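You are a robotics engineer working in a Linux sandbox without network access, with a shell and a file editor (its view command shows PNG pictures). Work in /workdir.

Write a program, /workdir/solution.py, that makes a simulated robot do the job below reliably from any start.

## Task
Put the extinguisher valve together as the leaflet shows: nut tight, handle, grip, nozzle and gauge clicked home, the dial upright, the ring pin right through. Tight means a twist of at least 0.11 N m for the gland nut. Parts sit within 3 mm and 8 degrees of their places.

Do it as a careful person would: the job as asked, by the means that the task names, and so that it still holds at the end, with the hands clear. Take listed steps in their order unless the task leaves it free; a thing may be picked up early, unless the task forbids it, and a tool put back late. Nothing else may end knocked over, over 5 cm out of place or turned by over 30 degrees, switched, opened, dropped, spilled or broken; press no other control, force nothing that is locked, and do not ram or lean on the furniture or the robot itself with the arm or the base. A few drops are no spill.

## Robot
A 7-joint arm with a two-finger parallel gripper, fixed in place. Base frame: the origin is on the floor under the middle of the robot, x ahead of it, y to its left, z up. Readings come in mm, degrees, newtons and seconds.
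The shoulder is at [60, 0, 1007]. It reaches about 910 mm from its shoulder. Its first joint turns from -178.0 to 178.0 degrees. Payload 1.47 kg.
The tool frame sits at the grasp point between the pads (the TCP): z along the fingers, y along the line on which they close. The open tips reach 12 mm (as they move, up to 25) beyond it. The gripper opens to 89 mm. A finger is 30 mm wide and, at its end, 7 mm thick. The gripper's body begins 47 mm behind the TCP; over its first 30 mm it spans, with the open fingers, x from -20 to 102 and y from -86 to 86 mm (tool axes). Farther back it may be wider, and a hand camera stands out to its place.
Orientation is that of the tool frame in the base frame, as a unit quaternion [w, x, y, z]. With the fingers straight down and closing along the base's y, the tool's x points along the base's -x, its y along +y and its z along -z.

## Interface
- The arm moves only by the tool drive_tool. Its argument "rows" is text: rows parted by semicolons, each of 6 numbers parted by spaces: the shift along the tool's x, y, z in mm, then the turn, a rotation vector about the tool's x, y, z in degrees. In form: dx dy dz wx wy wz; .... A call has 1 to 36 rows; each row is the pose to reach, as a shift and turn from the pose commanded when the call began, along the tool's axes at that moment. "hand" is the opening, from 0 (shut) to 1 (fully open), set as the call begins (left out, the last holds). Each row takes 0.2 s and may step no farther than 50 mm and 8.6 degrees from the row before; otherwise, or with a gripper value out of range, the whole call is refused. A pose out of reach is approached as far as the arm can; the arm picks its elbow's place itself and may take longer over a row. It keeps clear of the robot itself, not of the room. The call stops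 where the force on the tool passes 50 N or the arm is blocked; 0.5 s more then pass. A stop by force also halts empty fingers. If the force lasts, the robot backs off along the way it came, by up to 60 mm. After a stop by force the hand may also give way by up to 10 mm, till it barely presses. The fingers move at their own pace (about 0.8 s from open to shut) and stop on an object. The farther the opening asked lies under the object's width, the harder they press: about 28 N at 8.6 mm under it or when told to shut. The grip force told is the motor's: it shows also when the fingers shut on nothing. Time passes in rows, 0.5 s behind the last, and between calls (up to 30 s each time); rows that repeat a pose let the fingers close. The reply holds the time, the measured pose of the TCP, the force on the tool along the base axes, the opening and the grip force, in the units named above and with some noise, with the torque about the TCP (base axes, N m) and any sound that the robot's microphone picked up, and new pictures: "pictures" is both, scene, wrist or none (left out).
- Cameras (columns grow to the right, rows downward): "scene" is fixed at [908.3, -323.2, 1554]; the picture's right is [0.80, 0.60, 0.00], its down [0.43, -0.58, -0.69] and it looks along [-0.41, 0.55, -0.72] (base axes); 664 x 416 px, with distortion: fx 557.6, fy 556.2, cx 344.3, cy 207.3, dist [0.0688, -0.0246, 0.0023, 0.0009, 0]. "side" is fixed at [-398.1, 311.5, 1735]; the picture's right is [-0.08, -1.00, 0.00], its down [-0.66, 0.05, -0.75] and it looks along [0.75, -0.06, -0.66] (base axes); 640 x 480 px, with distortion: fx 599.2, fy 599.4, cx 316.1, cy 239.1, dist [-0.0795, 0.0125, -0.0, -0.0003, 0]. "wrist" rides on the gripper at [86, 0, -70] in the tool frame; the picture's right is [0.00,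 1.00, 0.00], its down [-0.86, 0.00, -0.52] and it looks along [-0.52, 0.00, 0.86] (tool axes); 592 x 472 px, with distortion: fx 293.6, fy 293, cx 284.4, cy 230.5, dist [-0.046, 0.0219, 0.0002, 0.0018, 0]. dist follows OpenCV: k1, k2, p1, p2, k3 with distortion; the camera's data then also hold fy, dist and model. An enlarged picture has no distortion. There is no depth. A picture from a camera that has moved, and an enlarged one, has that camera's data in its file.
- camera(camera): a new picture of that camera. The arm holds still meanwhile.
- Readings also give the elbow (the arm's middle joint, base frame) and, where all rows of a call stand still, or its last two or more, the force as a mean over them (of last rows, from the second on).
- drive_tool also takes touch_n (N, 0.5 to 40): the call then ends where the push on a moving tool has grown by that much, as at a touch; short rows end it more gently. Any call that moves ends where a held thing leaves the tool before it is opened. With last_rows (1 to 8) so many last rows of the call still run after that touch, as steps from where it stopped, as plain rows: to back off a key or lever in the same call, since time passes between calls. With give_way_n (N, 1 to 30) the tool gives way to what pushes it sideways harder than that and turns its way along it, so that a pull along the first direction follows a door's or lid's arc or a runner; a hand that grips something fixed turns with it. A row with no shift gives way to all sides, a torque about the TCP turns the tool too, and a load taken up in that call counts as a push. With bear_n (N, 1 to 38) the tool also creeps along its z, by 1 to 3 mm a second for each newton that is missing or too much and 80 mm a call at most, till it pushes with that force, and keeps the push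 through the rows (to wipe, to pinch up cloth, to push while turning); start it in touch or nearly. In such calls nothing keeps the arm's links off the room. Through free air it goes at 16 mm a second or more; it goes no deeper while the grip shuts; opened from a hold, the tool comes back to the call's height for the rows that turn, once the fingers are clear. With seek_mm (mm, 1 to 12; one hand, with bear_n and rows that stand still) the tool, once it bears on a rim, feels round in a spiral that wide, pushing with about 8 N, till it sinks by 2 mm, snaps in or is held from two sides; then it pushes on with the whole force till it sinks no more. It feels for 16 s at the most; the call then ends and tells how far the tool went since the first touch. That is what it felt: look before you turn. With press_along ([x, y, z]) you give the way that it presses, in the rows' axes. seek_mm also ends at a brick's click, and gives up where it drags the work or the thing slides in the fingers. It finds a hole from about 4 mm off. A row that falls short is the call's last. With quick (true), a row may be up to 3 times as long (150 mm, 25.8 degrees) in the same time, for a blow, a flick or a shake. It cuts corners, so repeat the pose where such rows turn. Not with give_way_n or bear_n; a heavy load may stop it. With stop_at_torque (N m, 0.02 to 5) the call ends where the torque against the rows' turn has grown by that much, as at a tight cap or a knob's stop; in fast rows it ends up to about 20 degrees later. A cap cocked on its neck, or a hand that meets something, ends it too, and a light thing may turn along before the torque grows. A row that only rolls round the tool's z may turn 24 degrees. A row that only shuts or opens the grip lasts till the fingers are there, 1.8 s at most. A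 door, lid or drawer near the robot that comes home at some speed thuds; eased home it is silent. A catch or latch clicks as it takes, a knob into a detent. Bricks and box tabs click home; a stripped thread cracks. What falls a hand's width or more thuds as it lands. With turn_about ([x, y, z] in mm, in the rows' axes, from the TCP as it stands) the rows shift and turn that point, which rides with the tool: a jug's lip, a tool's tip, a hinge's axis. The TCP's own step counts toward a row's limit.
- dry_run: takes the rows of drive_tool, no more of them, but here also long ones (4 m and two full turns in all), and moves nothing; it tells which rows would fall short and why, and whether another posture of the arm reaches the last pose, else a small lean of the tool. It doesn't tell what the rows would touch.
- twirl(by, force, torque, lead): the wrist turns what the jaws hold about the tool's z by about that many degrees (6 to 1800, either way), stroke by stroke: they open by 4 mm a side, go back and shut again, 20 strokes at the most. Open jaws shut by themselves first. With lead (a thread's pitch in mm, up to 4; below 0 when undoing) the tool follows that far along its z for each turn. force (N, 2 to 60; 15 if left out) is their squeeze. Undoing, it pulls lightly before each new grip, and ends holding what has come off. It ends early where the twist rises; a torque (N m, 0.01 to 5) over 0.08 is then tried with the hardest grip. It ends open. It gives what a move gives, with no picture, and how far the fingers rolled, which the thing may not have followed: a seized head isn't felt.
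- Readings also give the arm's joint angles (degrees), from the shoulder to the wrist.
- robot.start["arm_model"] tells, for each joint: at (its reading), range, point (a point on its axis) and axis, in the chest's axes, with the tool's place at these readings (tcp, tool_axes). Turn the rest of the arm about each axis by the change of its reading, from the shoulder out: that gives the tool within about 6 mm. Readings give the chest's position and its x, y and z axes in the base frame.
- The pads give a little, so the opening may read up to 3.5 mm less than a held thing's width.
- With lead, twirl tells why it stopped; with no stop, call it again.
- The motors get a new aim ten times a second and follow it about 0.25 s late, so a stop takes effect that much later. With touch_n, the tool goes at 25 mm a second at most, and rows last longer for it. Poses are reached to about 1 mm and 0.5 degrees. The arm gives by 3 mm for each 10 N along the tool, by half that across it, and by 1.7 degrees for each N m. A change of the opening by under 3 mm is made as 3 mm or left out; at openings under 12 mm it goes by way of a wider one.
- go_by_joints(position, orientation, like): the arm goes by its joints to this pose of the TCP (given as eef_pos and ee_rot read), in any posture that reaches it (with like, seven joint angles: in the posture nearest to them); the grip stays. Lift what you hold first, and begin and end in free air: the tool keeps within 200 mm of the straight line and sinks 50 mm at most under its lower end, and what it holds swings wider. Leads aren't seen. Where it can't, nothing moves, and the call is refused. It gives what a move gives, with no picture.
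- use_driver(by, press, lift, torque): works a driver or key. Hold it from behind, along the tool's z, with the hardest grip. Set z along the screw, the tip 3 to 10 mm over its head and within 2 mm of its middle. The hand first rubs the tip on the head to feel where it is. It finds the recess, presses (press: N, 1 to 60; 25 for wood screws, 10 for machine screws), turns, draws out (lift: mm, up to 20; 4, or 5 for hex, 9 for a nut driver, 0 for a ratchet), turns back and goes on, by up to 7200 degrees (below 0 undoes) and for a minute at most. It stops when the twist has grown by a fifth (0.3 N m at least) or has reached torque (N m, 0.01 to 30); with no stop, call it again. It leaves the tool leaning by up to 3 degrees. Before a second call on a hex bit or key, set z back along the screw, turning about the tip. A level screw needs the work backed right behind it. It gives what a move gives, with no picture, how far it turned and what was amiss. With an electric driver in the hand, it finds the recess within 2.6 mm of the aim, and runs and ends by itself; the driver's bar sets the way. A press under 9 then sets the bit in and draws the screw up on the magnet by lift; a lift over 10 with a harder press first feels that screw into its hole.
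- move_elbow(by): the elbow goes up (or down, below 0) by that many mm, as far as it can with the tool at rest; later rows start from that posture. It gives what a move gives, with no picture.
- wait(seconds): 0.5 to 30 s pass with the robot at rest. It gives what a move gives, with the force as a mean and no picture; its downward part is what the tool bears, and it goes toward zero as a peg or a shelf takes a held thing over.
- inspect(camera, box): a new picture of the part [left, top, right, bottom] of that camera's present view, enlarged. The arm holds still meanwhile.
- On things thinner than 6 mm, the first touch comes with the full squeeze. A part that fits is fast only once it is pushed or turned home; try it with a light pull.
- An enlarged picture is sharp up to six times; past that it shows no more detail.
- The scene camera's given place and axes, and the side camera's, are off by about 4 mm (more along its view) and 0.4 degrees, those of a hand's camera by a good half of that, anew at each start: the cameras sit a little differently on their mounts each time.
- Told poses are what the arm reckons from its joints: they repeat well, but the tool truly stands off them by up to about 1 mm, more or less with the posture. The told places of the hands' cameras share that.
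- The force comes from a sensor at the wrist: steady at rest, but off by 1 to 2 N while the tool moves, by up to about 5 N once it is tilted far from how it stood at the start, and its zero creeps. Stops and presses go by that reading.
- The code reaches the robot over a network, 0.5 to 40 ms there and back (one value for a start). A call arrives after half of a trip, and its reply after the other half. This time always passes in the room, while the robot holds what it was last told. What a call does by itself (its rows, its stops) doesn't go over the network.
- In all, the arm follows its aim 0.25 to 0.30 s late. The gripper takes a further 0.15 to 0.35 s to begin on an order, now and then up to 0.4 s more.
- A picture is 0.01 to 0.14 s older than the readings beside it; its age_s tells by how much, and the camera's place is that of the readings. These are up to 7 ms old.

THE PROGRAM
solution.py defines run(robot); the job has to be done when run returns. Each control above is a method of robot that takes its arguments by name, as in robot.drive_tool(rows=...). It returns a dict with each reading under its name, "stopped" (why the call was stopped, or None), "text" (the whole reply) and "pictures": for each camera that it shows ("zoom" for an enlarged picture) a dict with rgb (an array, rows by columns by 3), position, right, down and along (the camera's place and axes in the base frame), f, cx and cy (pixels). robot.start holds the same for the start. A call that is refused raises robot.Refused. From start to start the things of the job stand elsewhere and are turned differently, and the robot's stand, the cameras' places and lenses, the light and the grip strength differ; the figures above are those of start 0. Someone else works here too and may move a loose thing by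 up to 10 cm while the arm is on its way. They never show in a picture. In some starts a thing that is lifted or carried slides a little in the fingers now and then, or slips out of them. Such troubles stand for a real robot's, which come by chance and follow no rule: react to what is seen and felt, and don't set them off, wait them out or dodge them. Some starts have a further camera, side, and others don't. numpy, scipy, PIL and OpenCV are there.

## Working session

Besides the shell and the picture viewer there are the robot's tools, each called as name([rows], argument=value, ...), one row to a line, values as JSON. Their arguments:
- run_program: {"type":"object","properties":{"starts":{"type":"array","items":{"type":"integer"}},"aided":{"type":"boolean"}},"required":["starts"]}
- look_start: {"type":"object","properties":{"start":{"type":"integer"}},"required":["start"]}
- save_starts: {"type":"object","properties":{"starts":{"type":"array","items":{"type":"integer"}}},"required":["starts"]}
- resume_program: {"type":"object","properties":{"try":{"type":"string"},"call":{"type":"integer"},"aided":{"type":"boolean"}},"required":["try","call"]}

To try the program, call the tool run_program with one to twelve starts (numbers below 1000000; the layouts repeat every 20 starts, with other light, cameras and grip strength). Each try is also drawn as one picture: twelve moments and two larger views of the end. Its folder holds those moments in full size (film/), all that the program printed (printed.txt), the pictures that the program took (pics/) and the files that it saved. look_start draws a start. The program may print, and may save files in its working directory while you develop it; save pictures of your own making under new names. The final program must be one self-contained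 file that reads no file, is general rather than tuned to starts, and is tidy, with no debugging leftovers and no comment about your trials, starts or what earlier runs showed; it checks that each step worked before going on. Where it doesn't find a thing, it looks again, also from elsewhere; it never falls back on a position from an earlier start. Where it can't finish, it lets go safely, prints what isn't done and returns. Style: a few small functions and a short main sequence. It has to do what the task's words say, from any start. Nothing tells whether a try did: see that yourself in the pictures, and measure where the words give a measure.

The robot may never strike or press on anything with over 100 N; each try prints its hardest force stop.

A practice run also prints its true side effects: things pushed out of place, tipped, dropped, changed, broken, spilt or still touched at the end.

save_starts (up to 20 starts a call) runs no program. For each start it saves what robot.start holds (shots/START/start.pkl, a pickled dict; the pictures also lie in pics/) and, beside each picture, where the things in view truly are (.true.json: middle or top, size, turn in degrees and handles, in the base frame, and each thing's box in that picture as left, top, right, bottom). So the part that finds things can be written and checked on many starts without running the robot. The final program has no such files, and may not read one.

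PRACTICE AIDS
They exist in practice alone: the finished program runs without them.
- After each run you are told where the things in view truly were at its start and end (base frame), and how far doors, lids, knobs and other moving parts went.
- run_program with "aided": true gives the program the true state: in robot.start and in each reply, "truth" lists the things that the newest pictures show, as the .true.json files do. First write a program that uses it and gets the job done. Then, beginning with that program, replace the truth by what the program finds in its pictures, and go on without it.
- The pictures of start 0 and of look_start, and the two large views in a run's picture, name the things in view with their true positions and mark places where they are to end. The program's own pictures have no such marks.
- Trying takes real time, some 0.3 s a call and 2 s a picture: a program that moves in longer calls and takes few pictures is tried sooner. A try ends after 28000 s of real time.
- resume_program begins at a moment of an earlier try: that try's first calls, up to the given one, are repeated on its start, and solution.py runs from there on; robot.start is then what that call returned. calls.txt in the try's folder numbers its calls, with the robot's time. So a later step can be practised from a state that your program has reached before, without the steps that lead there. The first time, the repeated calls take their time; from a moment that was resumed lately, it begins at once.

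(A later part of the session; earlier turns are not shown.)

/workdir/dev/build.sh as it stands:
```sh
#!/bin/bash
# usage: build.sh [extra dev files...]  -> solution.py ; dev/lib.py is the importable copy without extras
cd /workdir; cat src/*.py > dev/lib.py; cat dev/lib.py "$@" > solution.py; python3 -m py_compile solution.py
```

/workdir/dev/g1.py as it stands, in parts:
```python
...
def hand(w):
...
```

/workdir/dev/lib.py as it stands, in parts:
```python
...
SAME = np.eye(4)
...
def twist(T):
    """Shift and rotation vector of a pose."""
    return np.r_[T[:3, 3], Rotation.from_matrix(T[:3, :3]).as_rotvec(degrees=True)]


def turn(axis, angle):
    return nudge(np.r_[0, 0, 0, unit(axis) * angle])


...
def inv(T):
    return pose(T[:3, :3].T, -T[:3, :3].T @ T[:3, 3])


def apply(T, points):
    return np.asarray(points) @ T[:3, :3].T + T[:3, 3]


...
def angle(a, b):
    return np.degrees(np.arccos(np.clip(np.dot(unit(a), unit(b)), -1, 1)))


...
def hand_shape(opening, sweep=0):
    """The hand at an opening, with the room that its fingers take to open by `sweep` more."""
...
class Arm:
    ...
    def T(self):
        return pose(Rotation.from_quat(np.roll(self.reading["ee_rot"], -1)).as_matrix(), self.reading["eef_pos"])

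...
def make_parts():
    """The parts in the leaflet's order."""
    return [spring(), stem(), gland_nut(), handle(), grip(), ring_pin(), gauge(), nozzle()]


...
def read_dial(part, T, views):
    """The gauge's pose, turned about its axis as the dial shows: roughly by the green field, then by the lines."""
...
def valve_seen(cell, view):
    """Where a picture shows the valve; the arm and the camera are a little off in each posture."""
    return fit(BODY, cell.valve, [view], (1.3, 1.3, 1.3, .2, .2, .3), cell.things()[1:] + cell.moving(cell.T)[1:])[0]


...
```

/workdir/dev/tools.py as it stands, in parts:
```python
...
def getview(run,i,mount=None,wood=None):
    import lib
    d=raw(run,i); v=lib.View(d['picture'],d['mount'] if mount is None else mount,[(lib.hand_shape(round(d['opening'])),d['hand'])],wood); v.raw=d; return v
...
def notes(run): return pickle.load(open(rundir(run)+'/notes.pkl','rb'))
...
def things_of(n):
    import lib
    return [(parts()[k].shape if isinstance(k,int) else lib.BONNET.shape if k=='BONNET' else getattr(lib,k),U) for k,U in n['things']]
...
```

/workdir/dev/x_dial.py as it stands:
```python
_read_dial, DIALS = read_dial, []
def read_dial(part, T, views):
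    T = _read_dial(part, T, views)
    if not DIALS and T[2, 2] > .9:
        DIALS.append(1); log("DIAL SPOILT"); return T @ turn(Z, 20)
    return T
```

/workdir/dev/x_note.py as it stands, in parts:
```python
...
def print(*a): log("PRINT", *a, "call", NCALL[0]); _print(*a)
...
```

```bash
cd /workdir && cat runs/043_start64/printed.txt; grep -v "^ *[0-9]* *drive_tool\|^ *[0-9]* *go_by" runs/043_start64/log.txt | cut -c1-200 | head -120
```

```text
CHECKPOINT gauge 288
    289 [go_by] t=625.9 r=394 [242.8 123.6 139.1] w 88.8 F [-0.2 -0.4 -0.4] | [284. 154.  12.] 0/-30.0   
    290 [drive] t=626.8 r=395 [242.7 123.  109.3] w 88.8 F [-0.1 -0.3 -0.6] | [284. 154.  12.] 0/-30.0   
    291 [picture 0]
    292 [drive] t=628.6 r=396 [242.  122.9 139.1] w 88.8 F [-0.1 -0.2 -0.1] | [284. 154.  12.] 0/-30.0   
    293 [go_by] t=633.4 r=399 [269.8 104.9 138.7] w 88.8 F [-0.4 -0.2 -0.3] | [284. 154.  12.] 0/-30.0   
    294 [drive] t=635.0 r=399 [269.1 105.2 110.6] w 88.8 F [-0.3 -0.3 -0. ] | [284. 154.  12.] 0/-30.0   
    295 [picture 1]
DIAL SPOILT
PLAN gauge rest 0 SEAT 4.7 w 30 tilts [37, 80] at [284. 154.  12.] call 295
    296 [drive] t=639.4 r=404 [269.5 105.  110.1] w 38.4 F [-0.2 -0.2 -0.2] | [284. 154.  12.] 0/-30.0   
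    297 [drive] t=640.8 r=404 [269.8 104.5 184.7] w 38.4 F [-0.1 -0.4 -0.1] | [284. 154.  12.] 0/-30.0   
    298 [go_by] t=642.9 r=405 [269.6 123.  178.4] w 38.4 F [-0.  -0.3 -0.3] | [284. 154.  12.] 0/-30.0   
    299 [drive] t=647.8 r=408 [270.5 122.8  70.6] w 38.4 F [ 0.1 -0.5 -0.2] | [284. 154.  12.] 0/-30.0   
    300 [picture 2]
  pregrasp gauge p2 0.90 moved [-0.2 -0.6 -0.2] turn [ 0.  0. -0.] err [ 0.1  0.9 -0. ] tilt 0/0
    301 [drive] t=649.0 r=409 [274.  130.6  58.8] w 38.4 F [ 0.1 -0.4 -0.2] | [284. 154.  12.] 0/-30.0   
    302 [drive] t=651.8 r=410 [281.9 147.1  34.7] w 38.4 F [ 0.1 -0.4 -0. ] | [284. 154.  12.] 0/-30.0   
    303 [drive] t=653.2 r=411 [282.  147.3  35.1] w 30.4 F [ 0.1 -0.4 -0.2] | [285. 154.  13.] 3/-31.0   
    304 [drive] t=654.4 r=412 [281.7 147.1  59.6] w 30.4 F [-0.  -0.4 -0.6] | [285. 153.  38.] 3/-31.0 tool [ 8.1 -0.6 21.1]   
    305 [drive] t=656.1 r=414 [281.4 147.  185.4] w 30.4 F [ 0.2 -0.4 -0.6] | [285. 153. 164.] 3/-31.0 tool [ 7.8 -0.8 21.1]   
    306 [go_by] t=658.1 r=416 [218.2  -4.3 180.8] w 30.4 F [-0.3 -0.1 -0.6] | [233. -10. 164.] 56/4.0 tool [ 8.5  0.2 21.5]   
    307 [go_by] t=660.2 r=418 [ 135.9 -106.5  206. ] w 30.1 F [-0.1 -0.2 -0.6] | [ 158. -101.  201.] 94/-142.0 tool [ 8.4  0.4 21.7]   
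    308 [go_by] t=662.4 r=420 [ -32.1 -136.8  209. ] w 30.1 F [ 0.7 -0.6 -0.9] | [ -25. -114.  208.] 93/-90.0 tool [ 8.4  0.8 22.3]   
    309 [drive] t=669.5 r=427 [ -5.4 -72.3  60.8] w 30.1 F [ 0.5 -0.8 -0.8] | [  1. -50.  59.] 92/-90.0 tool [ 8.5  0.  21.5]   
    310 [drive] t=670.5 r=428 [ -5.4 -72.6  60.8] w 30.1 F [ 0.5 -0.7 -0.8] | [  1. -50.  59.] 92/-90.0 tool [ 8.7  0.  21.8]   
    311 [picture 3]
  inhand gauge p3 0.58 moved [ 0.2 -1.  -0.1] turn [0.  0.1 0. ] err [ 0.3  0.4 -0. ] tilt 92/90
  host  p3 0.00 moved [ 0.4 -0.1 -0.1] turn [-0.  0.  0.]
    312 [drive] t=671.7 r=429 [ -4.9 -71.6  60.5] w 30.1 F [ 0.5 -0.8 -1. ] | [  2. -49.  59.] 92/-90.0 tool [ 8.4  0.4 22. ]   
    313 [drive] t=672.6 r=430 [ -5.1 -71.7  61.6] w 30.1 F [ 0.5 -0.6 -0.8] | [  2. -49.  60.] 92/-90.0 tool [ 8.3  0.4 22.2]   
    314 [drive] t=674.4 r=432 [ -6.  -61.5  61.2] w 30.1 F [-0.1 -1.3 -0.3] | [  1. -39.  60.] 92/-90.0 tool [ 8.2  0.8 22. ]  stopped in row 6: the force on the tool changed by as much a 
  left 7.6  call 314
    315 [drive] t=677.1 r=435 [ -6.6 -55.   62.9] w 30.1 F [-0.8 -6.7  0.9] | [  0. -33.  61.] 90/-90.0 tool [ 8.3  0.1 21.4]  stopped in row 3: it sank and bears again, or is held from t [('the tool 
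    316 [drive] t=678.3 r=436 [ -6.7 -55.   62.7] w 30.1 F [ 0.5 -1.6 -0.6] | [  0. -33.  61.] 90/-90.0 tool [ 8.3  0.3 21.4]  stopped in row 3: the force on the tool changed by as much a 
  left 1.2  call 316
    317 [drive] t=679.5 r=437 [ -6.6 -54.9  62.6] w 30.1 F [-0.2 -5.4  1.1] | [  0. -33.  61.] 90/-90.0 tool [ 8.4  0.4 21.2]   
    318 [drive] t=680.7 r=438 [ -6.7 -54.8  62.6] w 29.6 F [ -1.2 -10.    3.2] | [  0. -33.  61.] 90/-90.0 tool [ 8.2  0.4 21.2]   
    319 [drive] t=681.9 r=440 [ -6.7 -54.7  62.7] w 29.6 F [ -0.7 -14.1   3.4] | [  0. -33.  61.] 90/-90.0 tool [ 8.2  0.4 21.1]   
    320 [drive] t=683.0 r=441 [ -6.7 -54.6  62.7] w 29.6 F [ -2.  -19.2   4.2] | [  0. -33.  61.] 90/-90.0 tool [ 8.2  0.4 21. ]   
    321 [drive] t=684.2 r=442 [ -6.8 -54.4  62.6] w 29.6 F [ -1.8 -22.7   4.2] | [  0. -33.  61.] 90/-90.0 tool [ 8.2  0.6 20.9]   
    322 [drive] t=685.4 r=443 [ -6.8 -54.4  62.7] w 29.6 F [ -1.6 -24.9   3.6] | [  0. -33.  61.] 90/-90.0 tool [ 8.2  0.5 20.9]   
    323 [drive] t=686.6 r=445 [ -6.7 -54.   62.9] w 29.6 F [ -2.  -27.9   3.5] | [  0. -32.  61.] 89/-90.0 tool [ 8.7  0.4 21.3]   
    324 [drive] t=687.8 r=446 [ -6.6 -52.7  62.9] w 29.6 F [ -1.1 -29.4   2.7] | [  0. -32.  61.] 89/-89.0 tool [ 8.   0.3 20.2]   
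    325 [drive] t=689.0 r=447 [ -6.7 -48.6  62.8] w 29.6 F [ -0.7 -27.5   1.1] | [  0. -32.  61.] 90/-90.0 tool [ 5.3  0.3 17.1] snap  
    326 [drive] t=689.8 r=448 [ -6.8 -48.6  62.7] w 29.6 F [ 0.7 -1.7 -0.6] | [  0. -32.  61.] 90/-90.0 tool [ 5.3  0.4 17.1]   
  pressed -5.0 clicked call 326
    327 [drive] t=691.1 r=449 [ -6.8 -48.5  62.8] w 38.1 F [ 0.6 -0.7 -0.6] | [  0. -32.  61.] 90/-90.0   
    328 [drive] t=692.5 r=450 [-31.7 -78.9  69.5] w 38.1 F [ 0.4 -0.7 -0.8] | [  0. -32.  61.] 90/-90.0   
    329 [drive] t=694.0 r=451 [ -41.4 -108.3  165. ] w 38.1 F [ 0.4 -0.5 -0.5] | [  0. -32.  61.] 90/-90.0   
    330 [go_by] t=695.6 r=451 [-94.7 -92.7 150. ] w 38.1 F [ 0.3 -0.7 -0.8] | [  0. -32.  61.] 90/-90.0   
    331 [drive] t=696.6 r=452 [-93.7 -92.8 103.9] w 38.1 F [ 0.3 -0.7 -0.6] | [  0. -32.  61.] 90/-90.0   
    332 [drive] t=698.4 r=453 [-93.5 -92.8 103.9] w 88.8 F [ 0.4 -0.7 -0.5] | [  0. -32.  61.] 90/-90.0   
    333 [picture 4]
    334 [drive] t=700.1 r=454 [-93.3 -93.  205.8] w 88.8 F [ 0.2 -0.7 -0.7] | [  0. -32.  61.] 90/-90.0   
    335 [go_by] t=701.9 r=455 [ -14.9 -178.4  137.5] w 88.8 F [-0.1 -0.4 -0.4] | [  0. -32.  61.] 90/-90.0   
    336 [go_by] t=703.5 r=456 [ -24.3 -173.9  115.4] w 88.8 F [-0.1 -0.3 -0.2] | [  0. -32.  61.] 90/-90.0   
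    337 [go_by] t=705.3 r=457 [ 36.6 -95.1 167.3] w 88.8 F [ 0.3 -0.3 -0.2] | [  0. -32.  61.] 90/-90.0   
    338 [drive] t=706.1 r=458 [ 35.4 -95.5 155.9] w 88.8 F [ 0.2 -0.4 -0.1] | [  0. -32.  61.] 90/-90.0   
    339 [picture 5]
  final gauge p5 0.82 moved [ 0.  -0.1  0.2] turn [ -0.1  -0.2 -23.2] err [ 0.  -0.3  0.8] tilt 90/90
CHECKPOINT gauge 339
PLAN gauge rest 0 STOPOVER 6.6 w 30 tilts [80, 15] at [  0. -32.  60.] call 339
    340 [drive] t=715.5 r=470 [ 35.5 -95.5 156.1] w 38.4 F [ 0.3 -0.5 -0.1] | [  0. -32.  61.] 90/-90.0   
    341 [drive] t=716.4 r=470 [ 35.3 -95.3 178.2] w 38.4 F [ 0.3 -0.4 -0.1] | [  0. -32.  61.] 90/-90.0   
    342 [go_by] t=719.0 r=472 [ -24.5 -102.9  171.5] w 38.4 F [ 0.8 -0.7 -0.1] | [  0. -32.  61.] 90/-90.0   
    343 [go_by] t=721.6 r=473 [  8.2 -96.5 206.5] w 38.4 F [ 1.1 -0.9 -0.1] | [  0. -32.  61.] 90/-90.0   
    344 [drive] t=727.8 r=475 [  7.9 -97.5  66.6] w 38.4 F [ 1.  -0.8 -0.1] | [  0. -32.  61.] 90/-90.0   
    345 [picture 6]
  pregrasp gauge p6 0.90 moved [ 0.2 -0.3 -0.1] turn [ 0.  -0.1 -0. ] err [-0.2 -0.   0.9] tilt 90/90
    346 [drive] t=729.1 r=477 [  4.2 -83.1  64.1] w 38.4 F [ 1.1 -0.8 -0.2] | [  0. -32.  61.] 90/-90.0   
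    347 [drive] t=730.1 r=477 [  4.3 -83.3  64.1] w 38.4 F [ 0.8 -0.8 -0.3] | [  0. -32.  61.] 90/-90.0   
    348 [drive] t=732.9 r=478 [ -0.5 -54.3  58.9] w 38.4 F [ 1.1 -0.9 -0.3] | [  0. -32.  61.] 90/-90.0   
    349 [drive] t=734.3 r=479 [ -1.1 -54.2  60. ] w 29.6 F [ 0.4 -1.4  1.2] | [  0. -32.  61.] 90/-90.0   
    350 [drive] t=735.5 r=480 [ -0.6 -71.4  59. ] w 29.6 F [ 1.1 -0.7 -0.4] | [  0. -49.  60.] 91/-90.0 tool [ 6.7 -0.4 21.3] pop  
    351 [drive] t=737.3 r=482 [ -27.8 -136.4  159.1] w 29.6 F [ 1.2 -0.8 -0.4] | [ -27. -113.  160.] 91/-90.0 tool [ 7.1 -0.2 22.2]   
    352 [go_by] t=739.4 r=484 [-185.6 -130.6  134.6] w 29.6 F [ 1.  -0.5 -0.2] | [-201. -120.  122.] 57/-60.0 tool [ 7.   0.6 21.4]   
    353 [go_by] t=741.3 r=486 [-160.6  -81.2  139.3] w 29.6 F [-0.3 -0.5 -0.2] | [-160.  -80.  117.] 1/-60.0 tool [ 6.8  0.7 21.3]   
    354 [drive] t=745.2 r=489 [-159.   -81.6   56.8] w 29.6 F [-0.1 -0.3 -0.3] | [-159.  -80.   34.] 1/-60.0 tool [ 7.2  0.  21.7]   
    355 [picture 7]
  inhand gauge p7 0.84 moved [ 0.1  0.4 -0.4] turn [ 0.1 -0.1 -0. ] err [-0.1 -0.  -0.3] tilt 1/0
    356 [drive] t=746.3 r=491 [-158.9  -81.2   55.9] w 29.6 F [-0.  -0.3 -0.3] | [-159.  -80.   33.] 1/-60.0 tool [ 7.  -0.2 21.8]   
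    357 [drive] t=747.3 r=492 [-159.9  -81.1   54.8] w 29.6 F [-0.2 -0.3 -0.2] | [-160.  -80.   32.] 1/-60.0 tool [ 6.8 -0.2 21.8]   
    358 [drive] t=749.8 r=494 [-159.9  -81.2   34.9] w 29.6 F [-0.1 -0.2  0.3] | [-160.  -80.   13.] 1/-60.0 tool [ 6.6 -0.1 20.9]  stopped in row 9: the force on the tool changed by as much a 
    359 [drive] t=750.7 r=495 [-159.9  -81.2   34.9] w 29.6 F [-0.1 -0.4  0.2] | [-160.  -80.   13.] 1/-60.0 tool [ 6.7 -0.1 20.9]  stopped in row 2: the force on the tool changed by as much a 
    360 [drive] t=751.9 r=495 [-159.9  -81.2   34.9] w 38.4 F [-0.1 -0.3 -0. ] | [-160.  -80.   12.] 0/-60.0   
    361 [drive] t=753.3 r=496 [-159.8  -71.5   73.6] w 38.4 F [-0.  -0.4 -0.1] | [-160.  -80.   12.] 0/-60.0   
CHECKPOINT gauge 361
    362 [drive] t=754.5 r=497 [-160.   -71.5  132.4] w 38.4 F [-0.  -0.6 -0.2] | [-160.  -80.   12.] 0/-60.0   
    363 [go_by] t=757.5 r=498 [-187.4 -100.7  131.1] w 38.4 F [-0.3 -0.2 -0.3] | [-160.  -80.   12.] 0/-60.0   
    364 [drive] t=758.3 r=499 [-188.  -101.1  116.5] w 38.4 F [-0.  -0.4  0.1] | [-160.  -80.   12.] 0/-60.0   
    365 [drive] t=759.9 r=499 [-187.9 -101.2  116.4] w 88.8 F [-0.1 -0.4  0. ] | [-160.  -80.   12.] 0/-60.0   
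    366 [picture 8]
    367 [drive] t=760.9 r=501 [-188.1 -101.4  119.6] w 88.8 F [-0.1 -0.6 -0.2] | [-160.  -80.   12.] 0/-60.0   
    368 [go_by] t=765.8 r=503 [-116.9 -120.6  122.3] w 88.8 F [ 0.4 -0.5 -0.2] | [-160.  -80.   12.] 0/-60.0   
    369 [drive] t=766.6 r=503 [-117.6 -120.1  105.1] w 88.8 F [ 0.3 -0.6 -0.1] | [-160.  -80.   12.] 0/-60.0   
    370 [picture 9]
PLAN gauge rest 0 SEAT 1.9 w 30 tilts [15, 79] at [-160.  -80.   12.] call 370
    371 [drive] t=770.5 r=508 [-117.6 -120.3  105.2] w 38.4 F [ 0.3 -0.6  0.1] | [-160.  -80.   12.] 0/-60.0   
    372 [drive] t=771.4 r=508 [-118.  -120.5  132.2] w 38.4 F [ 0.2 -0.7 -0.2] | [-160.  -80.   12.] 0/-60.0   
    373 [go_by] t=773.9 r=509 [-157.   -71.   132.7] w 38.4 F [-0.  -0.6 -0.1] | [-160.  -80.   12.] 0/-60.0   
    374 [drive] t=776.6 r=511 [-156.6  -69.5   77.6] w 38.4 F [-0.  -0.4  0.1] | [-160.  -80.   12.] 0/-60.0   
    375 [picture 10]
  pregrasp gauge p10 0.96 moved [ 0.3  0.8 -0.1] turn [0. 0. 0.] err [-0.7 -1.  -0.1] tilt 0/0
    376 [drive] t=777.9 r=512 [-157.4  -71.9   62.8] w 38.4 F [-0.  -0.4 -0.1] | [-160.  -80.   12.] 0/-60.0   
    377 [drive] t=778.9 r=513 [-157.9  -72.8   62.6] w 38.4 F [ 0.1 -0.5 -0. ] | [-160.  -80.   12.] 0/-60.0   
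    378 [drive] t=781.7 r=514 [-159.8  -80.4   34.3] w 38.4 F [-0.1 -0.3 -0. ] | [-160.  -80.   12.] 0/-60.0   
    379 [drive] t=783.1 r=515 [-159.7  -80.4   34.5] w 30.1 F [ 0.1 -0.4  0.2] | [-159.  -80.   13.] 0/-60.0   
    380 [drive] t=784.3 r=516 [-159.7  -80.7   58.7] w 30.1 F [-0.  -0.4 -0.1] | [-159.  -80.   37.] 0/-60.0 tool [ 6.3  0.5 20.8]   
    381 [drive] t=785.6 r=517 [-159.9  -80.1  140.1] w 30.1 F [-0.  -0.6 -0.6] | [-159.  -80.  118.] 0/-60.0 tool [ 5.9  0.9 21.3]   
    382 [go_by] t=787.6 r=519 [-182.  -120.6  139.7] w 30.1 F [ 0.8 -0.8 -0.4] | [-197. -110.  128.] 57/-52.0 tool [ 6.   0.  20.9]   
    383 [go_by] t=789.6 r=521 [ -27.1 -136.9  154.3] w 30.1 F [ 1.1 -0.8 -0.4] | [ -27. -115.  155.] 90/-90.0 tool [ 6.1 -0.4 20.9]   
    384 [drive] t=794.9 r=526 [ -0.6 -70.4  58.2] w 30.1 F [ 0.9 -1.2 -0.5] | [  0. -48.  58.] 90/-90.0 tool [ 6.   0.4 21.5]   
    385 [drive] t=795.9 r=526 [ -0.6 -70.6  58.2] w 30.1 F [ 1.  -1.1 -0.5] | [  0. -48.  59.] 90/-90.0 tool [ 6.7 -0.3 21.5]   
    386 [picture 11]
  inhand gauge p11 0.77 moved [-0.3 -0.9 -0.5] turn [ 0.1 -0.1 -0. ] err [-0.1  1.   0.5] tilt 90/90
  host  p11 0.00 moved [ 0.  -0.1 -0. ] turn [-0. -0. -0.]
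    387 [drive] t=797.1 r=528 [ -0.9 -69.5  59.1] w 30.1 F [ 1.1 -0.9 -0.6] | [  0. -47.  59.] 90/-90.0 tool [ 6.4  0.7 21.5]   
    388 [drive] t=798.1 r=529 [ -0.2 -69.8  59. ] w 30.1 F [ 1.  -0.9 -0.7] | [  1. -48.  59.] 90/-90.0 tool [ 6.3  0.7 20.8]   
    389 [drive] t=799.7 r=530 [ -0.8 -60.2  60.1] w 30.1 F [ 1.3 -1.2 -0.1] | [  0. -38.  61.] 90/-90.0 tool [ 6.8 -0.2 21.1]  stopped in row 5: the force on the tool changed by as much a 
```

View /workdir/runs/043_start64/film.png

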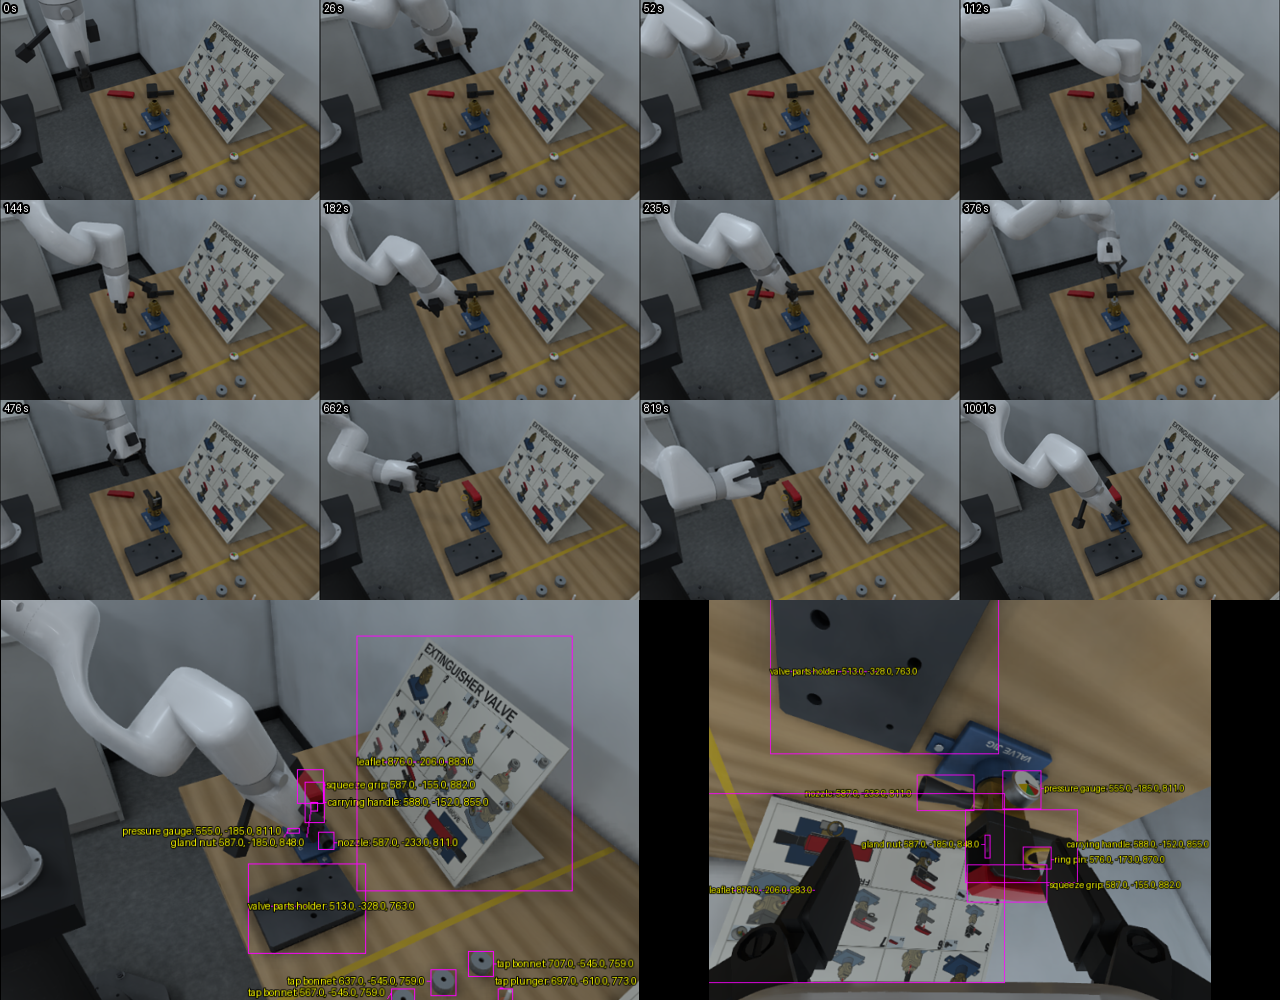

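```bash
cd /workdir && grep "final\|END\|CRASH\|PRINT" runs/043_start64/log.txt | cut -c1-200; bash dev/build.sh dev/x_log.py dev/x_note.py; timeout 550 dev/py dev/mock.py 3 13 2>&1 | tail -15
```

```text
  final gauge p5 0.82 moved [ 0.  -0.1  0.2] turn [ -0.1  -0.2 -23.2] err [ 0.  -0.3  0.8] tilt 90/90
  final gauge p13 0.84 moved [ 0.1 -1.  -0.3] turn [ 0.3 -0.1  4. ] err [-0.  -0.4  1.2] tilt 90/90
  final gauge p15 0.85 moved [0.  0.2 0.1] turn [0.3 0.1 3.8] err [-0.  -0.6  0.8] tilt 90/90
  final nozzle p21 0.96 moved [ 4.1  0.8 -0.7] turn [ 0.2 -1.8 -0. ] err [-0.6 -0.9  0.7] tilt 92/92
  final nozzle p23 0.97 moved [-0.2  0.3  0.2] turn [ 0.1 -0.5 -0. ] err [-0.4 -0.4  0.8] tilt 90/90
END calls 525 home 11111111
^^^^^^^^^^^^^^^^^^^^^^^^^^^^^^^^^^^^^^^^^^
  File "/workdir/dev/lib.py", line 1321, in <lambda>
    facing, ring = [min(views, key=lambda v: angle(v.eye - T[:3, 3], T[:3, 2]))], around(Z, 180)
                                                   ^^^^^
AttributeError: 'V' object has no attribute 'eye'

3 11111100 288 calls 43s
^^^^^^^^^^^^^^^^^^^^^^^^^^^^^^^^^^^^^^^^^^
  File "/workdir/dev/lib.py", line 1321, in <lambda>
    facing, ring = [min(views, key=lambda v: angle(v.eye - T[:3, 3], T[:3, 2]))], around(Z, 180)
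                                                   ^^^^^
AttributeError: 'V' object has no attribute 'eye'

13 11111100 247 calls 33s
```

```bash
cd /workdir && sed -n 1,60p dev/mock.py | cut -c1-220; cat dev/t39.py; cat > /tmp/t.py <<'EOF'
from tools import *
from lib import *
def hd(T): return np.degrees(np.arctan2(T[1,0],T[0,0]))
def w(a): return (a+180)%360-180
for n in notes((43,64)):
    if n['part']==6: print(n['what'],n['pic'],'%.1f'%hd(n['T']),'%.1f'%hd(n['before']),n['truth'])
EOF
dev/py /tmp/t.py
```

```text
"""Kinematic mock: runs the job's flow offline with vision replaced by the stocked poses."""
import sys, time, traceback, builtins
from t11 import *
import lib
class Mock(FakeRobot):
    def __init__(s, i):
        super().__init__(i); s.chain = Chain(s.start); s.q = np.array(s.start["joint angles"]); s.w = 89.; s.cell = None; s.n = 0; s.short = 0
        s.Tc = pose(Rotation.from_quat(np.roll(s.start["ee_rot"], -1)).as_matrix(), s.start["eef_pos"]); s.worst = (99, "")
    def reply(s, **k):
        s.n += 1
        return dict({"eef_pos": s.Tc[:3, 3], "ee_rot": np.roll(Rotation.from_matrix(s.Tc[:3, :3]).as_quat(), 1), "joint angles": s.q, "gripper_width": s.w, "force": [0, 0, 0], "stopped": None}, **k)
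    def drive_tool(s, rows, hand=None, **o):
        R = np.array([[float(v) for v in r.split()] for r in rows.split(";")]); d = np.diff(np.vstack([np.zeros(6), R]), axis=0)
        assert len(R) <= 36 and norm(d[:, :3]).max() <= 50 and norm(d[:, 3:]).max() <= 8.6
        s.Tc = s.Tc @ nudge(R[-1]); q, ok = s.chain.solve([s.Tc], s.q); s.q = q[0]
        if not ok[0]: s.short += 1; print("   out of reach", [f.name for f in traceback.extract_stack()[-7:-3]])
        if hand is not None:
            caller = [f.name for f in traceback.extract_stack()]
            s.w = hand * 89 if hand > 0 or "take" not in caller else [p for p in s.cell.parts if not p.home][0].plan.group.width
        clicks = "press" in [f.name for f in traceback.extract_stack()] and (not s.cell.held or not TIPS or s.cell.held.name == "grip")
        return s.reply(heard="snap" if clicks else None)
    def go_by_joints(s, position, orientation, like):
        s.Tc = pose(Rotation.from_quat(np.roll(orientation, -1)).as_matrix(), position); s.q = np.array(like); return s.reply()
    def twirl(s, **k): return s.reply(stopped="torque")
TIPS = "tips" in sys.argv
lib.note = lambda *a: a[0] == 'plan' and 'v' in sys.argv and print('  plan', a[1].name, a[1].plan.seating, desc(a[1].plan))
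lib.find_valve = lambda cell: None
lib.take_stock = lambda cell, side: None
lib.fit = lambda shape, T, *a, **k: (T, .9)
lib.matched = lambda shape, T, *a, **k: (T, .9)
class V: T = SAME
lib.coloured = lambda *a: np.zeros(1)
lib.Arm.picture = lambda self, p, r: V()
def locate(cell, part):
    if part.name == "grip" and part.plan: pass
    part.pose = shift(max(0, cell.table - bottom(part.shape, part.pose)) * Z) @ part.pose if bottom(part.shape, part.pose) > cell.table - .5 or 1 else part.pose
    if part.plan: part.pose = shift((cell.table - bottom(part.shape, part.pose)) * Z) @ part.pose
    for side in (-50, 50): cell.look(apply(part.pose, part.shape.middle), 40, side, 52, 190 + part.shape.radius, subject=part)
lib.locate = locate
for i in [int(a) for a in sys.argv[1:] if a.isdigit()]:
    cell = stocked(i); robot = cell.robot = Mock(i); robot.cell = cell; lib.Cell = lambda r: cell; t = time.time()
    try: lib.run(robot)
    except Exception: print(traceback.format_exc()[-300:])
    print(i, "".join("01"[int(p.home)] for p in cell.parts), robot.n, "calls %ds" % (time.time() - t), flush=True)
"""t39.py: read_dial on the logged pictures, from wrong turns"""
from tools import *
import lib, re, types
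from lib import *
G=make_parts()[6]
def hd(T): return np.degrees(np.arctan2(T[1,0],T[0,0]))
def w(a): return (a+180)%360-180
E=(-150,-30,-15,0,15,30,90)
for d in sorted(glob.glob('/workdir/runs/03[1568]_start*')):
    run=tuple(map(int,re.findall(r'(\d+)_start(\d+)',d)[0]))
    ns=[n for n in notes(run) if n['what']=='pregrasp' and n['part']==6 and n['T'][2,2]>.9]
    if not ns: continue
    n=ns[-1]; y=n['truth']['yaw']
    views=[getview(run,k,None,n['wood']) for k in (n['pic']-2,n['pic']-1)]
    R=[read_dial(G,n['before']@turn(Z,e),views) for e in E]
    out=[w(hd(T)-y) for T in R]; moved=max(norm(T[:3,3]-n['before'][:3,3]) for T in R)
    fs=[m for m in notes(run) if m['what']=='final' and m['part']==6 and m['score']>.6]; seat=[]
    for m in fs:
        V=m['valve']; th=things_of(m); cell=types.SimpleNamespace(valve=V,things=lambda *p:th,moving=lambda T:[0],T=SAME)
        views=[getview(run,k,None,m['wood']) for k in (m['pic']-1,m['pic'])]
        for v in views: v.T=V@inv(valve_seen(cell,v))@v.T
        r=[twist(inv(m['before'])@read_dial(G,m['T']@turn(Z,e),views))[5] for e in E]; seat.append('%.1f..%.1f'%(min(r),max(r)))
    print(run,'bench %.1f..%.1f moved %.2f'%(min(out),max(out),moved),'seat',seat)
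pregrasp 2 -10.0 -10.0 {'name': 'pressure gauge', 'centre': [741.0, -469.0, 762.0], 'size': [30.0, 30.0, 25.0], 'yaw': -30.0, 'tilt': 0, 'foot_top_z': [750.0, 775.0]}
inhand 3 -90.0 -90.1 {'name': 'pressure gauge', 'centre': [537.0, -186.0, 809.0], 'size': [30.0, 30.0, 25.0], 'yaw': -90.0, 'tilt': 92, 'foot_top_z': [789.0, 829.0]}
final 5 -90.2 -90.0 {'name': 'pressure gauge', 'centre': [555.0, -185.0, 811.0], 'size': [30.0, 30.0, 25.0], 'yaw': -90.0, 'tilt': 90, 'foot_top_z': [791.0, 831.0]}
pregrasp 6 -90.3 -90.2 {'name': 'pressure gauge', 'centre': [555.0, -185.0, 811.0], 'size': [30.0, 30.0, 25.0], 'yaw': -90.0, 'tilt': 90, 'foot_top_z': [791.0, 831.0]}
inhand 7 -60.0 -60.0 {'name': 'pressure gauge', 'centre': [507.0, -26.0, 784.0], 'size': [30.0, 30.0, 25.0], 'yaw': -60.0, 'tilt': 1, 'foot_top_z': [772.0, 797.0]}
pregrasp 10 -60.1 -60.1 {'name': 'pressure gauge', 'centre': [507.0, -25.0, 762.0], 'size': [30.0, 30.0, 25.0], 'yaw': -60.0, 'tilt': 0, 'foot_top_z': [750.0, 775.0]}
inhand 11 -90.3 -90.2 {'name': 'pressure gauge', 'centre': [539.0, -185.0, 809.0], 'size': [30.0, 30.0, 25.0], 'yaw': -90.0, 'tilt': 90, 'foot_top_z': [793.0, 824.0]}
final 13 -90.1 -90.0 {'name': 'pressure gauge', 'centre': [554.0, -185.0, 811.0], 'size': [30.0, 30.0, 25.0], 'yaw': -90.0, 'tilt': 90, 'foot_top_z': [795.0, 826.0]}
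final 15 -89.9 -90.0 {'name': 'pressure gauge', 'centre': [555.0, -185.0, 811.0], 'size': [30.0, 30.0, 25.0], 'yaw': -90.0, 'tilt': 90, 'foot_top_z': [795.0, 827.0]}
```

```bash
cd /workdir && sed -i 's/^lib.coloured = /lib.read_dial = lambda part, T, views: T\nlib.coloured = /' dev/mock.py && cat > dev/t41.py <<'EOF'
"""t41.py: dial roll read in the hand against that read at the seat"""
from tools import *
import lib, re, types
from lib import *
G=make_parts()[6]
for d in sorted(glob.glob('/workdir/runs/03[1568]_start*'))+['/workdir/runs/043_start64']:
    run=tuple(map(int,re.findall(r'(\d+)_start(\d+)',d)[0])); out=[]
    for m in notes(run):
        if m['part']!=6: continue
        if m['what']=='inhand' and abs(m['T'][2,2])<.3:
            v=getview(run,m['pic'],None,m['wood']); v.screens=[(hand_shape(30),m['hand'])]
            r=[twist(inv(m['before'])@read_dial(G,m['T']@turn(Z,e),[v]))[5] for e in (-20,0,20)]
            h=m['truth']['foot_top_z']; out.append('hand(view %d) %.1f..%.1f [box %d]'%(angle(v.eye-apply(m['T'],25*Z),m['T'][:3,2]),min(r),max(r),h[1]-h[0]))
        if m['what']=='final' and m['score']>.6:
            V=m['valve']; th=things_of(m); cell=types.SimpleNamespace(valve=V,things=lambda *p:th,moving=lambda T:[0],T=SAME)
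            views=[getview(run,k,None,m['wood']) for k in (m['pic']-1,m['pic'])]
            for v in views: v.T=V@inv(valve_seen(cell,v))@v.T
            h=m['truth']['foot_top_z']; out.append('seat %.1f [%d]'%(twist(inv(m['before'])@read_dial(G,m['T'],views))[5],h[1]-h[0]))
    print(run,'; '.join(out))
EOF
dev/py dev/t41.py
```

```text
(31, 10) hand(view 8) -0.7..-0.6 [box 30]; seat 0.9 [31]; seat 3.3 [32]; seat 1.0 [32]
(31, 11) hand(view 84) -19.6..20.1 [box 30]; seat -1.8 [30]; seat -1.5 [30]
(31, 4) hand(view 91) -19.9..20.2 [box 31]; seat 2.1 [30]; seat 2.1 [30]
(31, 6) hand(view 90) -20.1..18.5 [box 30]; seat -1.6 [31]; seat -0.9 [30]; seat -2.1 [30]
(31, 8) hand(view 1) -1.8..-1.5 [box 31]; seat -0.5 [30]; seat -0.1 [30]
(31, 9) hand(view 1) -3.8..-3.4 [box 32]; seat -0.1 [30]; seat -0.6 [30]
(35, 0) 
(35, 16) hand(view 83) -19.8..20.6 [box 33]; seat 8.4 [35]; seat 8.9 [34]; seat 8.7 [34]
(35, 17) 
(35, 2) hand(view 108) -13.7..26.3 [box 42]; hand(view 60) -1.4..-1.1 [box 31]; seat -0.6 [31]; seat -0.5 [30]; seat -0.8 [30]
(35, 3) hand(view 93) -120.1..-119.7 [box 42]; hand(view 83) -22.9..20.6 [box 37]; seat 16.1 [36]; seat 15.7 [36]
(35, 5) hand(view 112) -18.1..21.9 [box 41]; hand(view 83) -17.9..19.7 [box 31]; seat -4.5 [32]; seat -2.5 [32]; seat -3.2 [32]
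(36, 41) hand(view 9) -2.1..-1.9 [box 30]; seat -1.1 [30]; seat -0.9 [30]
(36, 47) hand(view 83) -20.1..20.3 [box 30]; seat -0.1 [31]; seat -0.3 [30]; seat -0.4 [30]
(36, 52) hand(view 83) -21.2..15.3 [box 32]; seat 4.9 [32]; seat 4.1 [32]
(36, 53) hand(view 93) -27.2..12.9 [box 35]; hand(view 61) -0.1..-0.0 [box 30]; seat 1.2 [30]; seat 0.5 [30]
(36, 54) hand(view 57) 4.3..4.6 [box 32]; seat 2.5 [32]; seat 2.3 [32]
(36, 58) hand(view 59) -0.8..-0.8 [box 30]; seat -1.0 [30]; seat -1.4 [30]
(38, 64) hand(view 90) -19.3..21.2 [box 31]; seat 3.5 [32]; seat 3.7 [32]
(43, 64) hand(view 83) -17.3..20.5 [box 40]; seat -23.2 [40]; hand(view 60) 0.6..0.6 [box 31]; seat 4.4 [31]; seat 4.0 [32]
```

```bash
cd /workdir && timeout 550 dev/py dev/mock.py 3 13 2>&1 | tail -15
```

```text
3 11111111 328 calls 45s
13 11111111 313 calls 49s
```

```bash
cd /workdir && python3 dev/final.py && python3 -m py_compile solution.py && cp solution.py /tmp/final_v4.py && wc -l solution.py && grep -n "note(\|pickle\|open(\|log(" solution.py; awk 'length>120' solution.py | wc -l; diff /tmp/final_v2.py solution.py
```

```text
unused: ['run']
1795 lines; ['note']
1795 solution.py
465:        r, g, b = np.log((self.smooth(1) ** 2 - 6) / np.float32(self.wood + 2)).transpose(2, 0, 1)
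475:        slack = int(np.clip(round(1.5 ** round(np.log(slack) / np.log(1.5))), 2, 17))
0
882d881
<     spin: float = 3.        # how freely a fit may turn it about its axis
983c982
<                 spin=30, stopovers=[SAME, *on_rim])
---
>                 stopovers=[SAME, *on_rim])
1321a1321,1329
> def read_dial(part, T, views):
>     """The gauge's pose, turned about its axis as the dial shows: roughly by the green field, then by the lines."""
>     facing, ring = [min(views, key=lambda v: angle(v.eye - T[:3, 3], T[:3, 2]))], around(Z, 180)
>     seen = fit(part.shape, T, facing, (1, 1, .1, .1, .1, 0), axes=T)[0]
>     x, y, _ = coloured(facing, "green", apply(seen, 25 * Z + 8 * ring)) @ ring
>     rough = seen @ turn(Z, np.degrees(np.arctan2(-x, y + 1e-3)))
>     return T @ inv(seen) @ fit(part.shape, rough, facing, (.3, .3, .1, .1, .1, 30), axes=seen)[0]
> 
> 
1333c1341
<         part.pose = found[0].pose
---
>         part.pose = read_dial(part, found[0].pose, views) if part.name == "gauge" else found[0].pose
1495c1503
<     seen, score = best_match(part.shape, starts, [view], (1.2, 1.2, .5, .3, .3, part.spin / 2), cell.things(part))
---
>     seen, score = best_match(part.shape, starts, [view], (1.2, 1.2, .5, .3, .3, 1.5), cell.things(part))
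1712,1714c1720,1723
<     axes, others = home @ shift(part.shape.middle), [] if hidden else cell.things(part)
<     T, score = best_match(part.shape, starts, views, (2, 2, 2, 3, 3, part.spin), others, axes)
<     off, askew = norm(twist(inv(axes) @ T @ shift(part.shape.middle)).reshape(2, 3))
---
>     T, score = best_match(part.shape, starts, views, (2, 2, 2, 3, 3, 3), [] if hidden else cell.things(part))
>     if part.name == "gauge":
>         T = read_dial(part, T, views)
>     off, askew = norm(apply(T, part.shape.middle) - apply(home, part.shape.middle)), norm(twist(inv(home) @ T)[3:])
1717a1727
>     turned = there and part.name == "gauge" and askew > 7.5
1719,1721c1729,1733
<     part.placed = part.home or there and part.pushes < 2
<     if not part.home:
<         part.pose = T if part.placed else find_perched(cell, part, seat_views(cell, part) if hidden else views)
---
>     part.placed = part.home or there and part.pushes < 2 and not turned
>     if part.placed or turned:
>         part.pose = home if part.home else T
>     else:
>         part.pose = find_perched(cell, part, seat_views(cell, part) if hidden else views)
```

run_program(starts=[120,121,122,123,124,125,126])

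```text
start 120: the program ran to its end; ended at 851 s after 426 calls; force stops 0; side effects: none; picture: runs/044_start120/film.png
truly, at the start (base frame, mm): valve spring middle [662.0, 330.0, 762.0], turned 8.0 degrees; valve stem middle [870.0, 199.0, 772.0], turned 142.0 degrees; ring pin middle [718.0, 150.0, 791.0], turned -41.0 degrees; gland nut middle [506.0, 187.0, 758.0], turned 143.0 degrees; carrying handle middle [553.0, 392.0, 769.0], turned -157.0 degrees; squeeze grip middle [395.0, 352.0, 758.0], turned -130.0 degrees; pressure gauge middle [745.0, 228.0, 762.0], turned 174.0 degrees; nozzle middle [722.0, 63.0, 786.0], turned 138.0 degrees
truly, at the end (base frame, mm): valve spring middle [617.0, 284.0, 826.0], turned -21.0 degrees; valve stem middle [616.0, 284.0, 851.0], turned -98.0 degrees; ring pin middle [600.0, 285.0, 870.0], turned 136.0 degrees; gland nut middle [617.0, 284.0, 848.0], turned 164.0 degrees; carrying handle middle [594.0, 307.0, 855.0], turned -45.0 degrees; squeeze grip middle [595.0, 305.0, 882.0], turned -45.0 degrees; pressure gauge middle [594.0, 262.0, 811.0], turned -45.0 degrees; nozzle middle [651.0, 250.0, 811.0], turned -135.0 degrees

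start 121: the program ran to its end; ended at 842 s after 441 calls; force stops 0; side effects: none; picture: runs/044_start121/film.png
truly, at the start (base frame, mm): valve spring middle [704.0, -18.0, 780.0], turned 93.0 degrees; valve stem middle [735.0, 194.0, 772.0], turned 18.0 degrees; ring pin middle [750.0, 78.0, 791.0], turned -46.0 degrees; gland nut middle [540.0, 121.0, 758.0], turned 66.0 degrees; carrying handle middle [563.0, 392.0, 769.0], turned -38.0 degrees; squeeze grip middle [440.0, 273.0, 758.0], turned -137.0 degrees; pressure gauge middle [851.0, 130.0, 762.0], turned -174.0 degrees; nozzle middle [747.0, -10.0, 786.0], turned 134.0 degrees
truly, at the end (base frame, mm): valve spring middle [617.0, 214.0, 826.0], turned 95.0 degrees; valve stem middle [617.0, 214.0, 851.0], turned 34.0 degrees; ring pin middle [600.0, 214.0, 870.0], turned 135.0 degrees; gland nut middle [617.0, 214.0, 848.0], turned 98.0 degrees; carrying handle middle [594.0, 237.0, 855.0], turned -45.0 degrees; squeeze grip middle [595.0, 235.0, 882.0], turned -44.0 degrees; pressure gauge middle [594.0, 191.0, 811.0], turned -45.0 degrees; nozzle middle [651.0, 179.0, 811.0], turned -135.0 degrees

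start 122: the program ran to its end; ended at 1042 s after 520 calls; force stops 0; side effects: none; picture: runs/044_start122/film.png
truly, at the start (base frame, mm): valve spring middle [642.0, 187.0, 762.0], turned 7.0 degrees; valve stem middle [606.0, 221.0, 772.0], turned -73.0 degrees; ring pin middle [702.0, 92.0, 791.0], turned -62.0 degrees; gland nut middle [533.0, -40.0, 758.0], turned 146.0 degrees; carrying handle middle [516.0, 294.0, 769.0], turned -173.0 degrees; squeeze grip middle [363.0, 154.0, 758.0], turned 158.0 degrees; pressure gauge middle [683.0, -148.0, 762.0], turned -45.0 degrees; nozzle middle [719.0, -86.0, 759.0], turned -79.0 degrees; leaflet middle [710.0, 375.0, 883.0], turned -44.0 degrees; valve parts holder middle [661.0, 36.0, 762.0], turned -62.0 degrees
truly, at the end (base frame, mm): valve spring middle [546.0, 143.0, 826.0], turned -30.0 degrees; valve stem middle [546.0, 143.0, 851.0], turned -73.0 degrees; ring pin middle [530.0, 143.0, 870.0], turned 135.0 degrees; gland nut middle [546.0, 143.0, 848.0], turned -163.0 degrees; carrying handle middle [523.0, 166.0, 855.0], turned -45.0 degrees; squeeze grip middle [525.0, 164.0, 882.0], turned -45.0 degrees; pressure gauge middle [523.0, 120.0, 811.0], turned -45.0 degrees; nozzle middle [580.0, 109.0, 811.0], turned 44.0 degrees; leaflet middle [710.0, 375.0, 883.0], turned -44.0 degrees; valve parts holder middle [662.0, 37.0, 763.0], turned -62.0 degrees
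the spring is no longer where it was; trying again
the ring pin did not go in; trying again

start 123: the program ran to its end; ended at 989 s after 498 calls; force stops 0; side effects: none; picture: runs/044_start123/film.png
truly, at the start (base frame, mm): valve spring middle [441.0, -227.0, 757.0], turned 0.0 degrees; valve stem middle [516.0, -334.0, 772.0], turned -84.0 degrees; ring pin middle [469.0, -273.0, 791.0], turned -91.0 degrees; gland nut middle [331.0, -76.0, 758.0], turned 138.0 degrees; carrying handle middle [518.0, 23.0, 769.0], turned 65.0 degrees; squeeze grip middle [354.0, 54.0, 758.0], turned -100.0 degrees; pressure gauge middle [545.0, -241.0, 762.0], turned -21.0 degrees; nozzle middle [442.0, -402.0, 759.0], turned 150.0 degrees; valve parts holder middle [406.0, -303.0, 762.0], turned -91.0 degrees; tap bonnet middle [417.0, -495.0, 759.0], turned 90.0 degrees; tap bonnet middle [487.0, -495.0, 759.0], turned 90.0 degrees
truly, at the end (base frame, mm): valve spring middle [437.0, -135.0, 826.0], turned -108.0 degrees; valve stem middle [437.0, -135.0, 851.0], turned -97.0 degrees; ring pin middle [426.0, -123.0, 870.0], turned -90.0 degrees; gland nut middle [437.0, -135.0, 848.0], turned 123.0 degrees; carrying handle middle [437.0, -102.0, 855.0], turned -90.0 degrees; squeeze grip middle [437.0, -105.0, 882.0], turned -90.0 degrees; pressure gauge middle [405.0, -135.0, 811.0], turned -90.0 degrees; nozzle middle [437.0, -183.0, 811.0], turned -180.0 degrees; valve parts holder middle [406.0, -303.0, 763.0], turned -91.0 degrees; tap bonnet middle [417.0, -495.0, 759.0], turned 90.0 degrees; tap bonnet middle [487.0, -495.0, 759.0], turned 90.0 degrees

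start 124: the program ran to its end; ended at 817 s after 420 calls; force stops 0; side effects: none; picture: runs/044_start124/film.png
truly, at the start (base frame, mm): valve spring middle [645.0, -178.0, 762.0], turned 61.0 degrees; valve stem middle [464.0, -183.0, 772.0], turned -22.0 degrees; ring pin middle [575.0, -297.0, 791.0], turned -90.0 degrees; gland nut middle [512.0, -234.0, 758.0], turned 166.0 degrees; carrying handle middle [673.0, -49.0, 769.0], turned 160.0 degrees; squeeze grip middle [517.0, 16.0, 758.0], turned -37.0 degrees; pressure gauge middle [741.0, -469.0, 762.0], turned -30.0 degrees; nozzle middle [548.0, -443.0, 759.0], turned 61.0 degrees; valve parts holder middle [513.0, -328.0, 762.0], turned -90.0 degrees; tap bonnet middle [567.0, -545.0, 759.0], turned 90.0 degrees; tap plunger middle [577.0, -610.0, 773.0], turned 90.0 degrees; tap bonnet middle [637.0, -545.0, 759.0], turned 90.0 degrees
truly, at the end (base frame, mm): valve spring middle [587.0, -185.0, 826.0], turned 38.0 degrees; valve stem middle [587.0, -185.0, 851.0], turned -7.0 degrees; ring pin middle [576.0, -173.0, 870.0], turned -89.0 degrees; gland nut middle [587.0, -185.0, 848.0], turned 168.0 degrees; carrying handle middle [587.0, -152.0, 855.0], turned -90.0 degrees; squeeze grip middle [587.0, -155.0, 882.0], turned -90.0 degrees; pressure gauge middle [555.0, -185.0, 811.0], turned -90.0 degrees; nozzle middle [587.0, -234.0, 810.0], turned -175.0 degrees; valve parts holder middle [513.0, -328.0, 763.0], turned -91.0 degrees; tap bonnet middle [567.0, -545.0, 759.0], turned 90.0 degrees; tap plunger middle [577.0, -610.0, 773.0], turned 90.0 degrees; tap bonnet middle [637.0, -545.0, 759.0], turned 90.0 degrees

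start 125: the program ran to its end; ended at 889 s after 467 calls; force stops 0; side effects: none; picture: runs/044_start125/film.png
truly, at the start (base frame, mm): valve spring middle [503.0, 62.0, 762.0], turned -178.0 degrees; valve stem middle [346.0, 274.0, 772.0], turned 18.0 degrees; ring pin middle [608.0, 216.0, 791.0], turned -43.0 degrees; gland nut middle [440.0, 176.0, 758.0], turned -122.0 degrees; carrying handle middle [390.0, 413.0, 769.0], turned -70.0 degrees; squeeze grip middle [270.0, 338.0, 758.0], turned -94.0 degrees; pressure gauge middle [725.0, 114.0, 762.0], turned 67.0 degrees; nozzle middle [673.0, 57.0, 759.0], turned -98.0 degrees; valve parts holder middle [588.0, 149.0, 762.0], turned -43.0 degrees; tap bonnet middle [716.0, 16.0, 759.0], turned 135.0 degrees
truly, at the end (base frame, mm): valve spring middle [476.0, 284.0, 826.0], turned 33.0 degrees; valve stem middle [476.0, 284.0, 851.0], turned 2.0 degrees; ring pin middle [459.0, 285.0, 870.0], turned -46.0 degrees; gland nut middle [475.0, 284.0, 848.0], turned -135.0 degrees; carrying handle middle [452.0, 307.0, 855.0], turned -45.0 degrees; squeeze grip middle [454.0, 305.0, 882.0], turned -45.0 degrees; pressure gauge middle [453.0, 262.0, 811.0], turned -45.0 degrees; nozzle middle [509.0, 250.0, 811.0], turned 50.0 degrees; valve parts holder middle [588.0, 149.0, 763.0], turned -43.0 degrees; tap bonnet middle [716.0, 16.0, 759.0], turned 135.0 degrees
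the gland nut is no longer where it was; trying again

start 126: the program ran to its end; ended at 983 s after 504 calls; force stops 0; side effects: none; picture: runs/044_start126/film.png
truly, at the start (base frame, mm): valve spring middle [334.0, 139.0, 762.0], turned 5.0 degrees; valve stem middle [658.0, 201.0, 772.0], turned -153.0 degrees; ring pin middle [552.0, 148.0, 791.0], turned -40.0 degrees; gland nut middle [432.0, 124.0, 758.0], turned -151.0 degrees; carrying handle middle [430.0, 399.0, 769.0], turned 168.0 degrees; squeeze grip middle [344.0, 223.0, 758.0], turned -21.0 degrees; pressure gauge middle [563.0, 243.0, 762.0], turned 158.0 degrees; nozzle middle [623.0, 24.0, 759.0], turned 164.0 degrees
truly, at the end (base frame, mm): valve spring middle [440.0, 249.0, 826.0], turned -14.0 degrees; valve stem middle [440.0, 249.0, 851.0], turned -138.0 degrees; ring pin middle [424.0, 250.0, 870.0], turned -44.0 degrees; gland nut middle [440.0, 249.0, 848.0], turned -136.0 degrees; carrying handle middle [417.0, 272.0, 855.0], turned -45.0 degrees; squeeze grip middle [419.0, 270.0, 882.0], turned -45.0 degrees; pressure gauge middle [417.0, 226.0, 811.0], turned -45.0 degrees; nozzle middle [474.0, 215.0, 811.0], turned 44.0 degrees
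the spring is no longer where it was; trying again
the grip slipped out of the fingers; trying again
```

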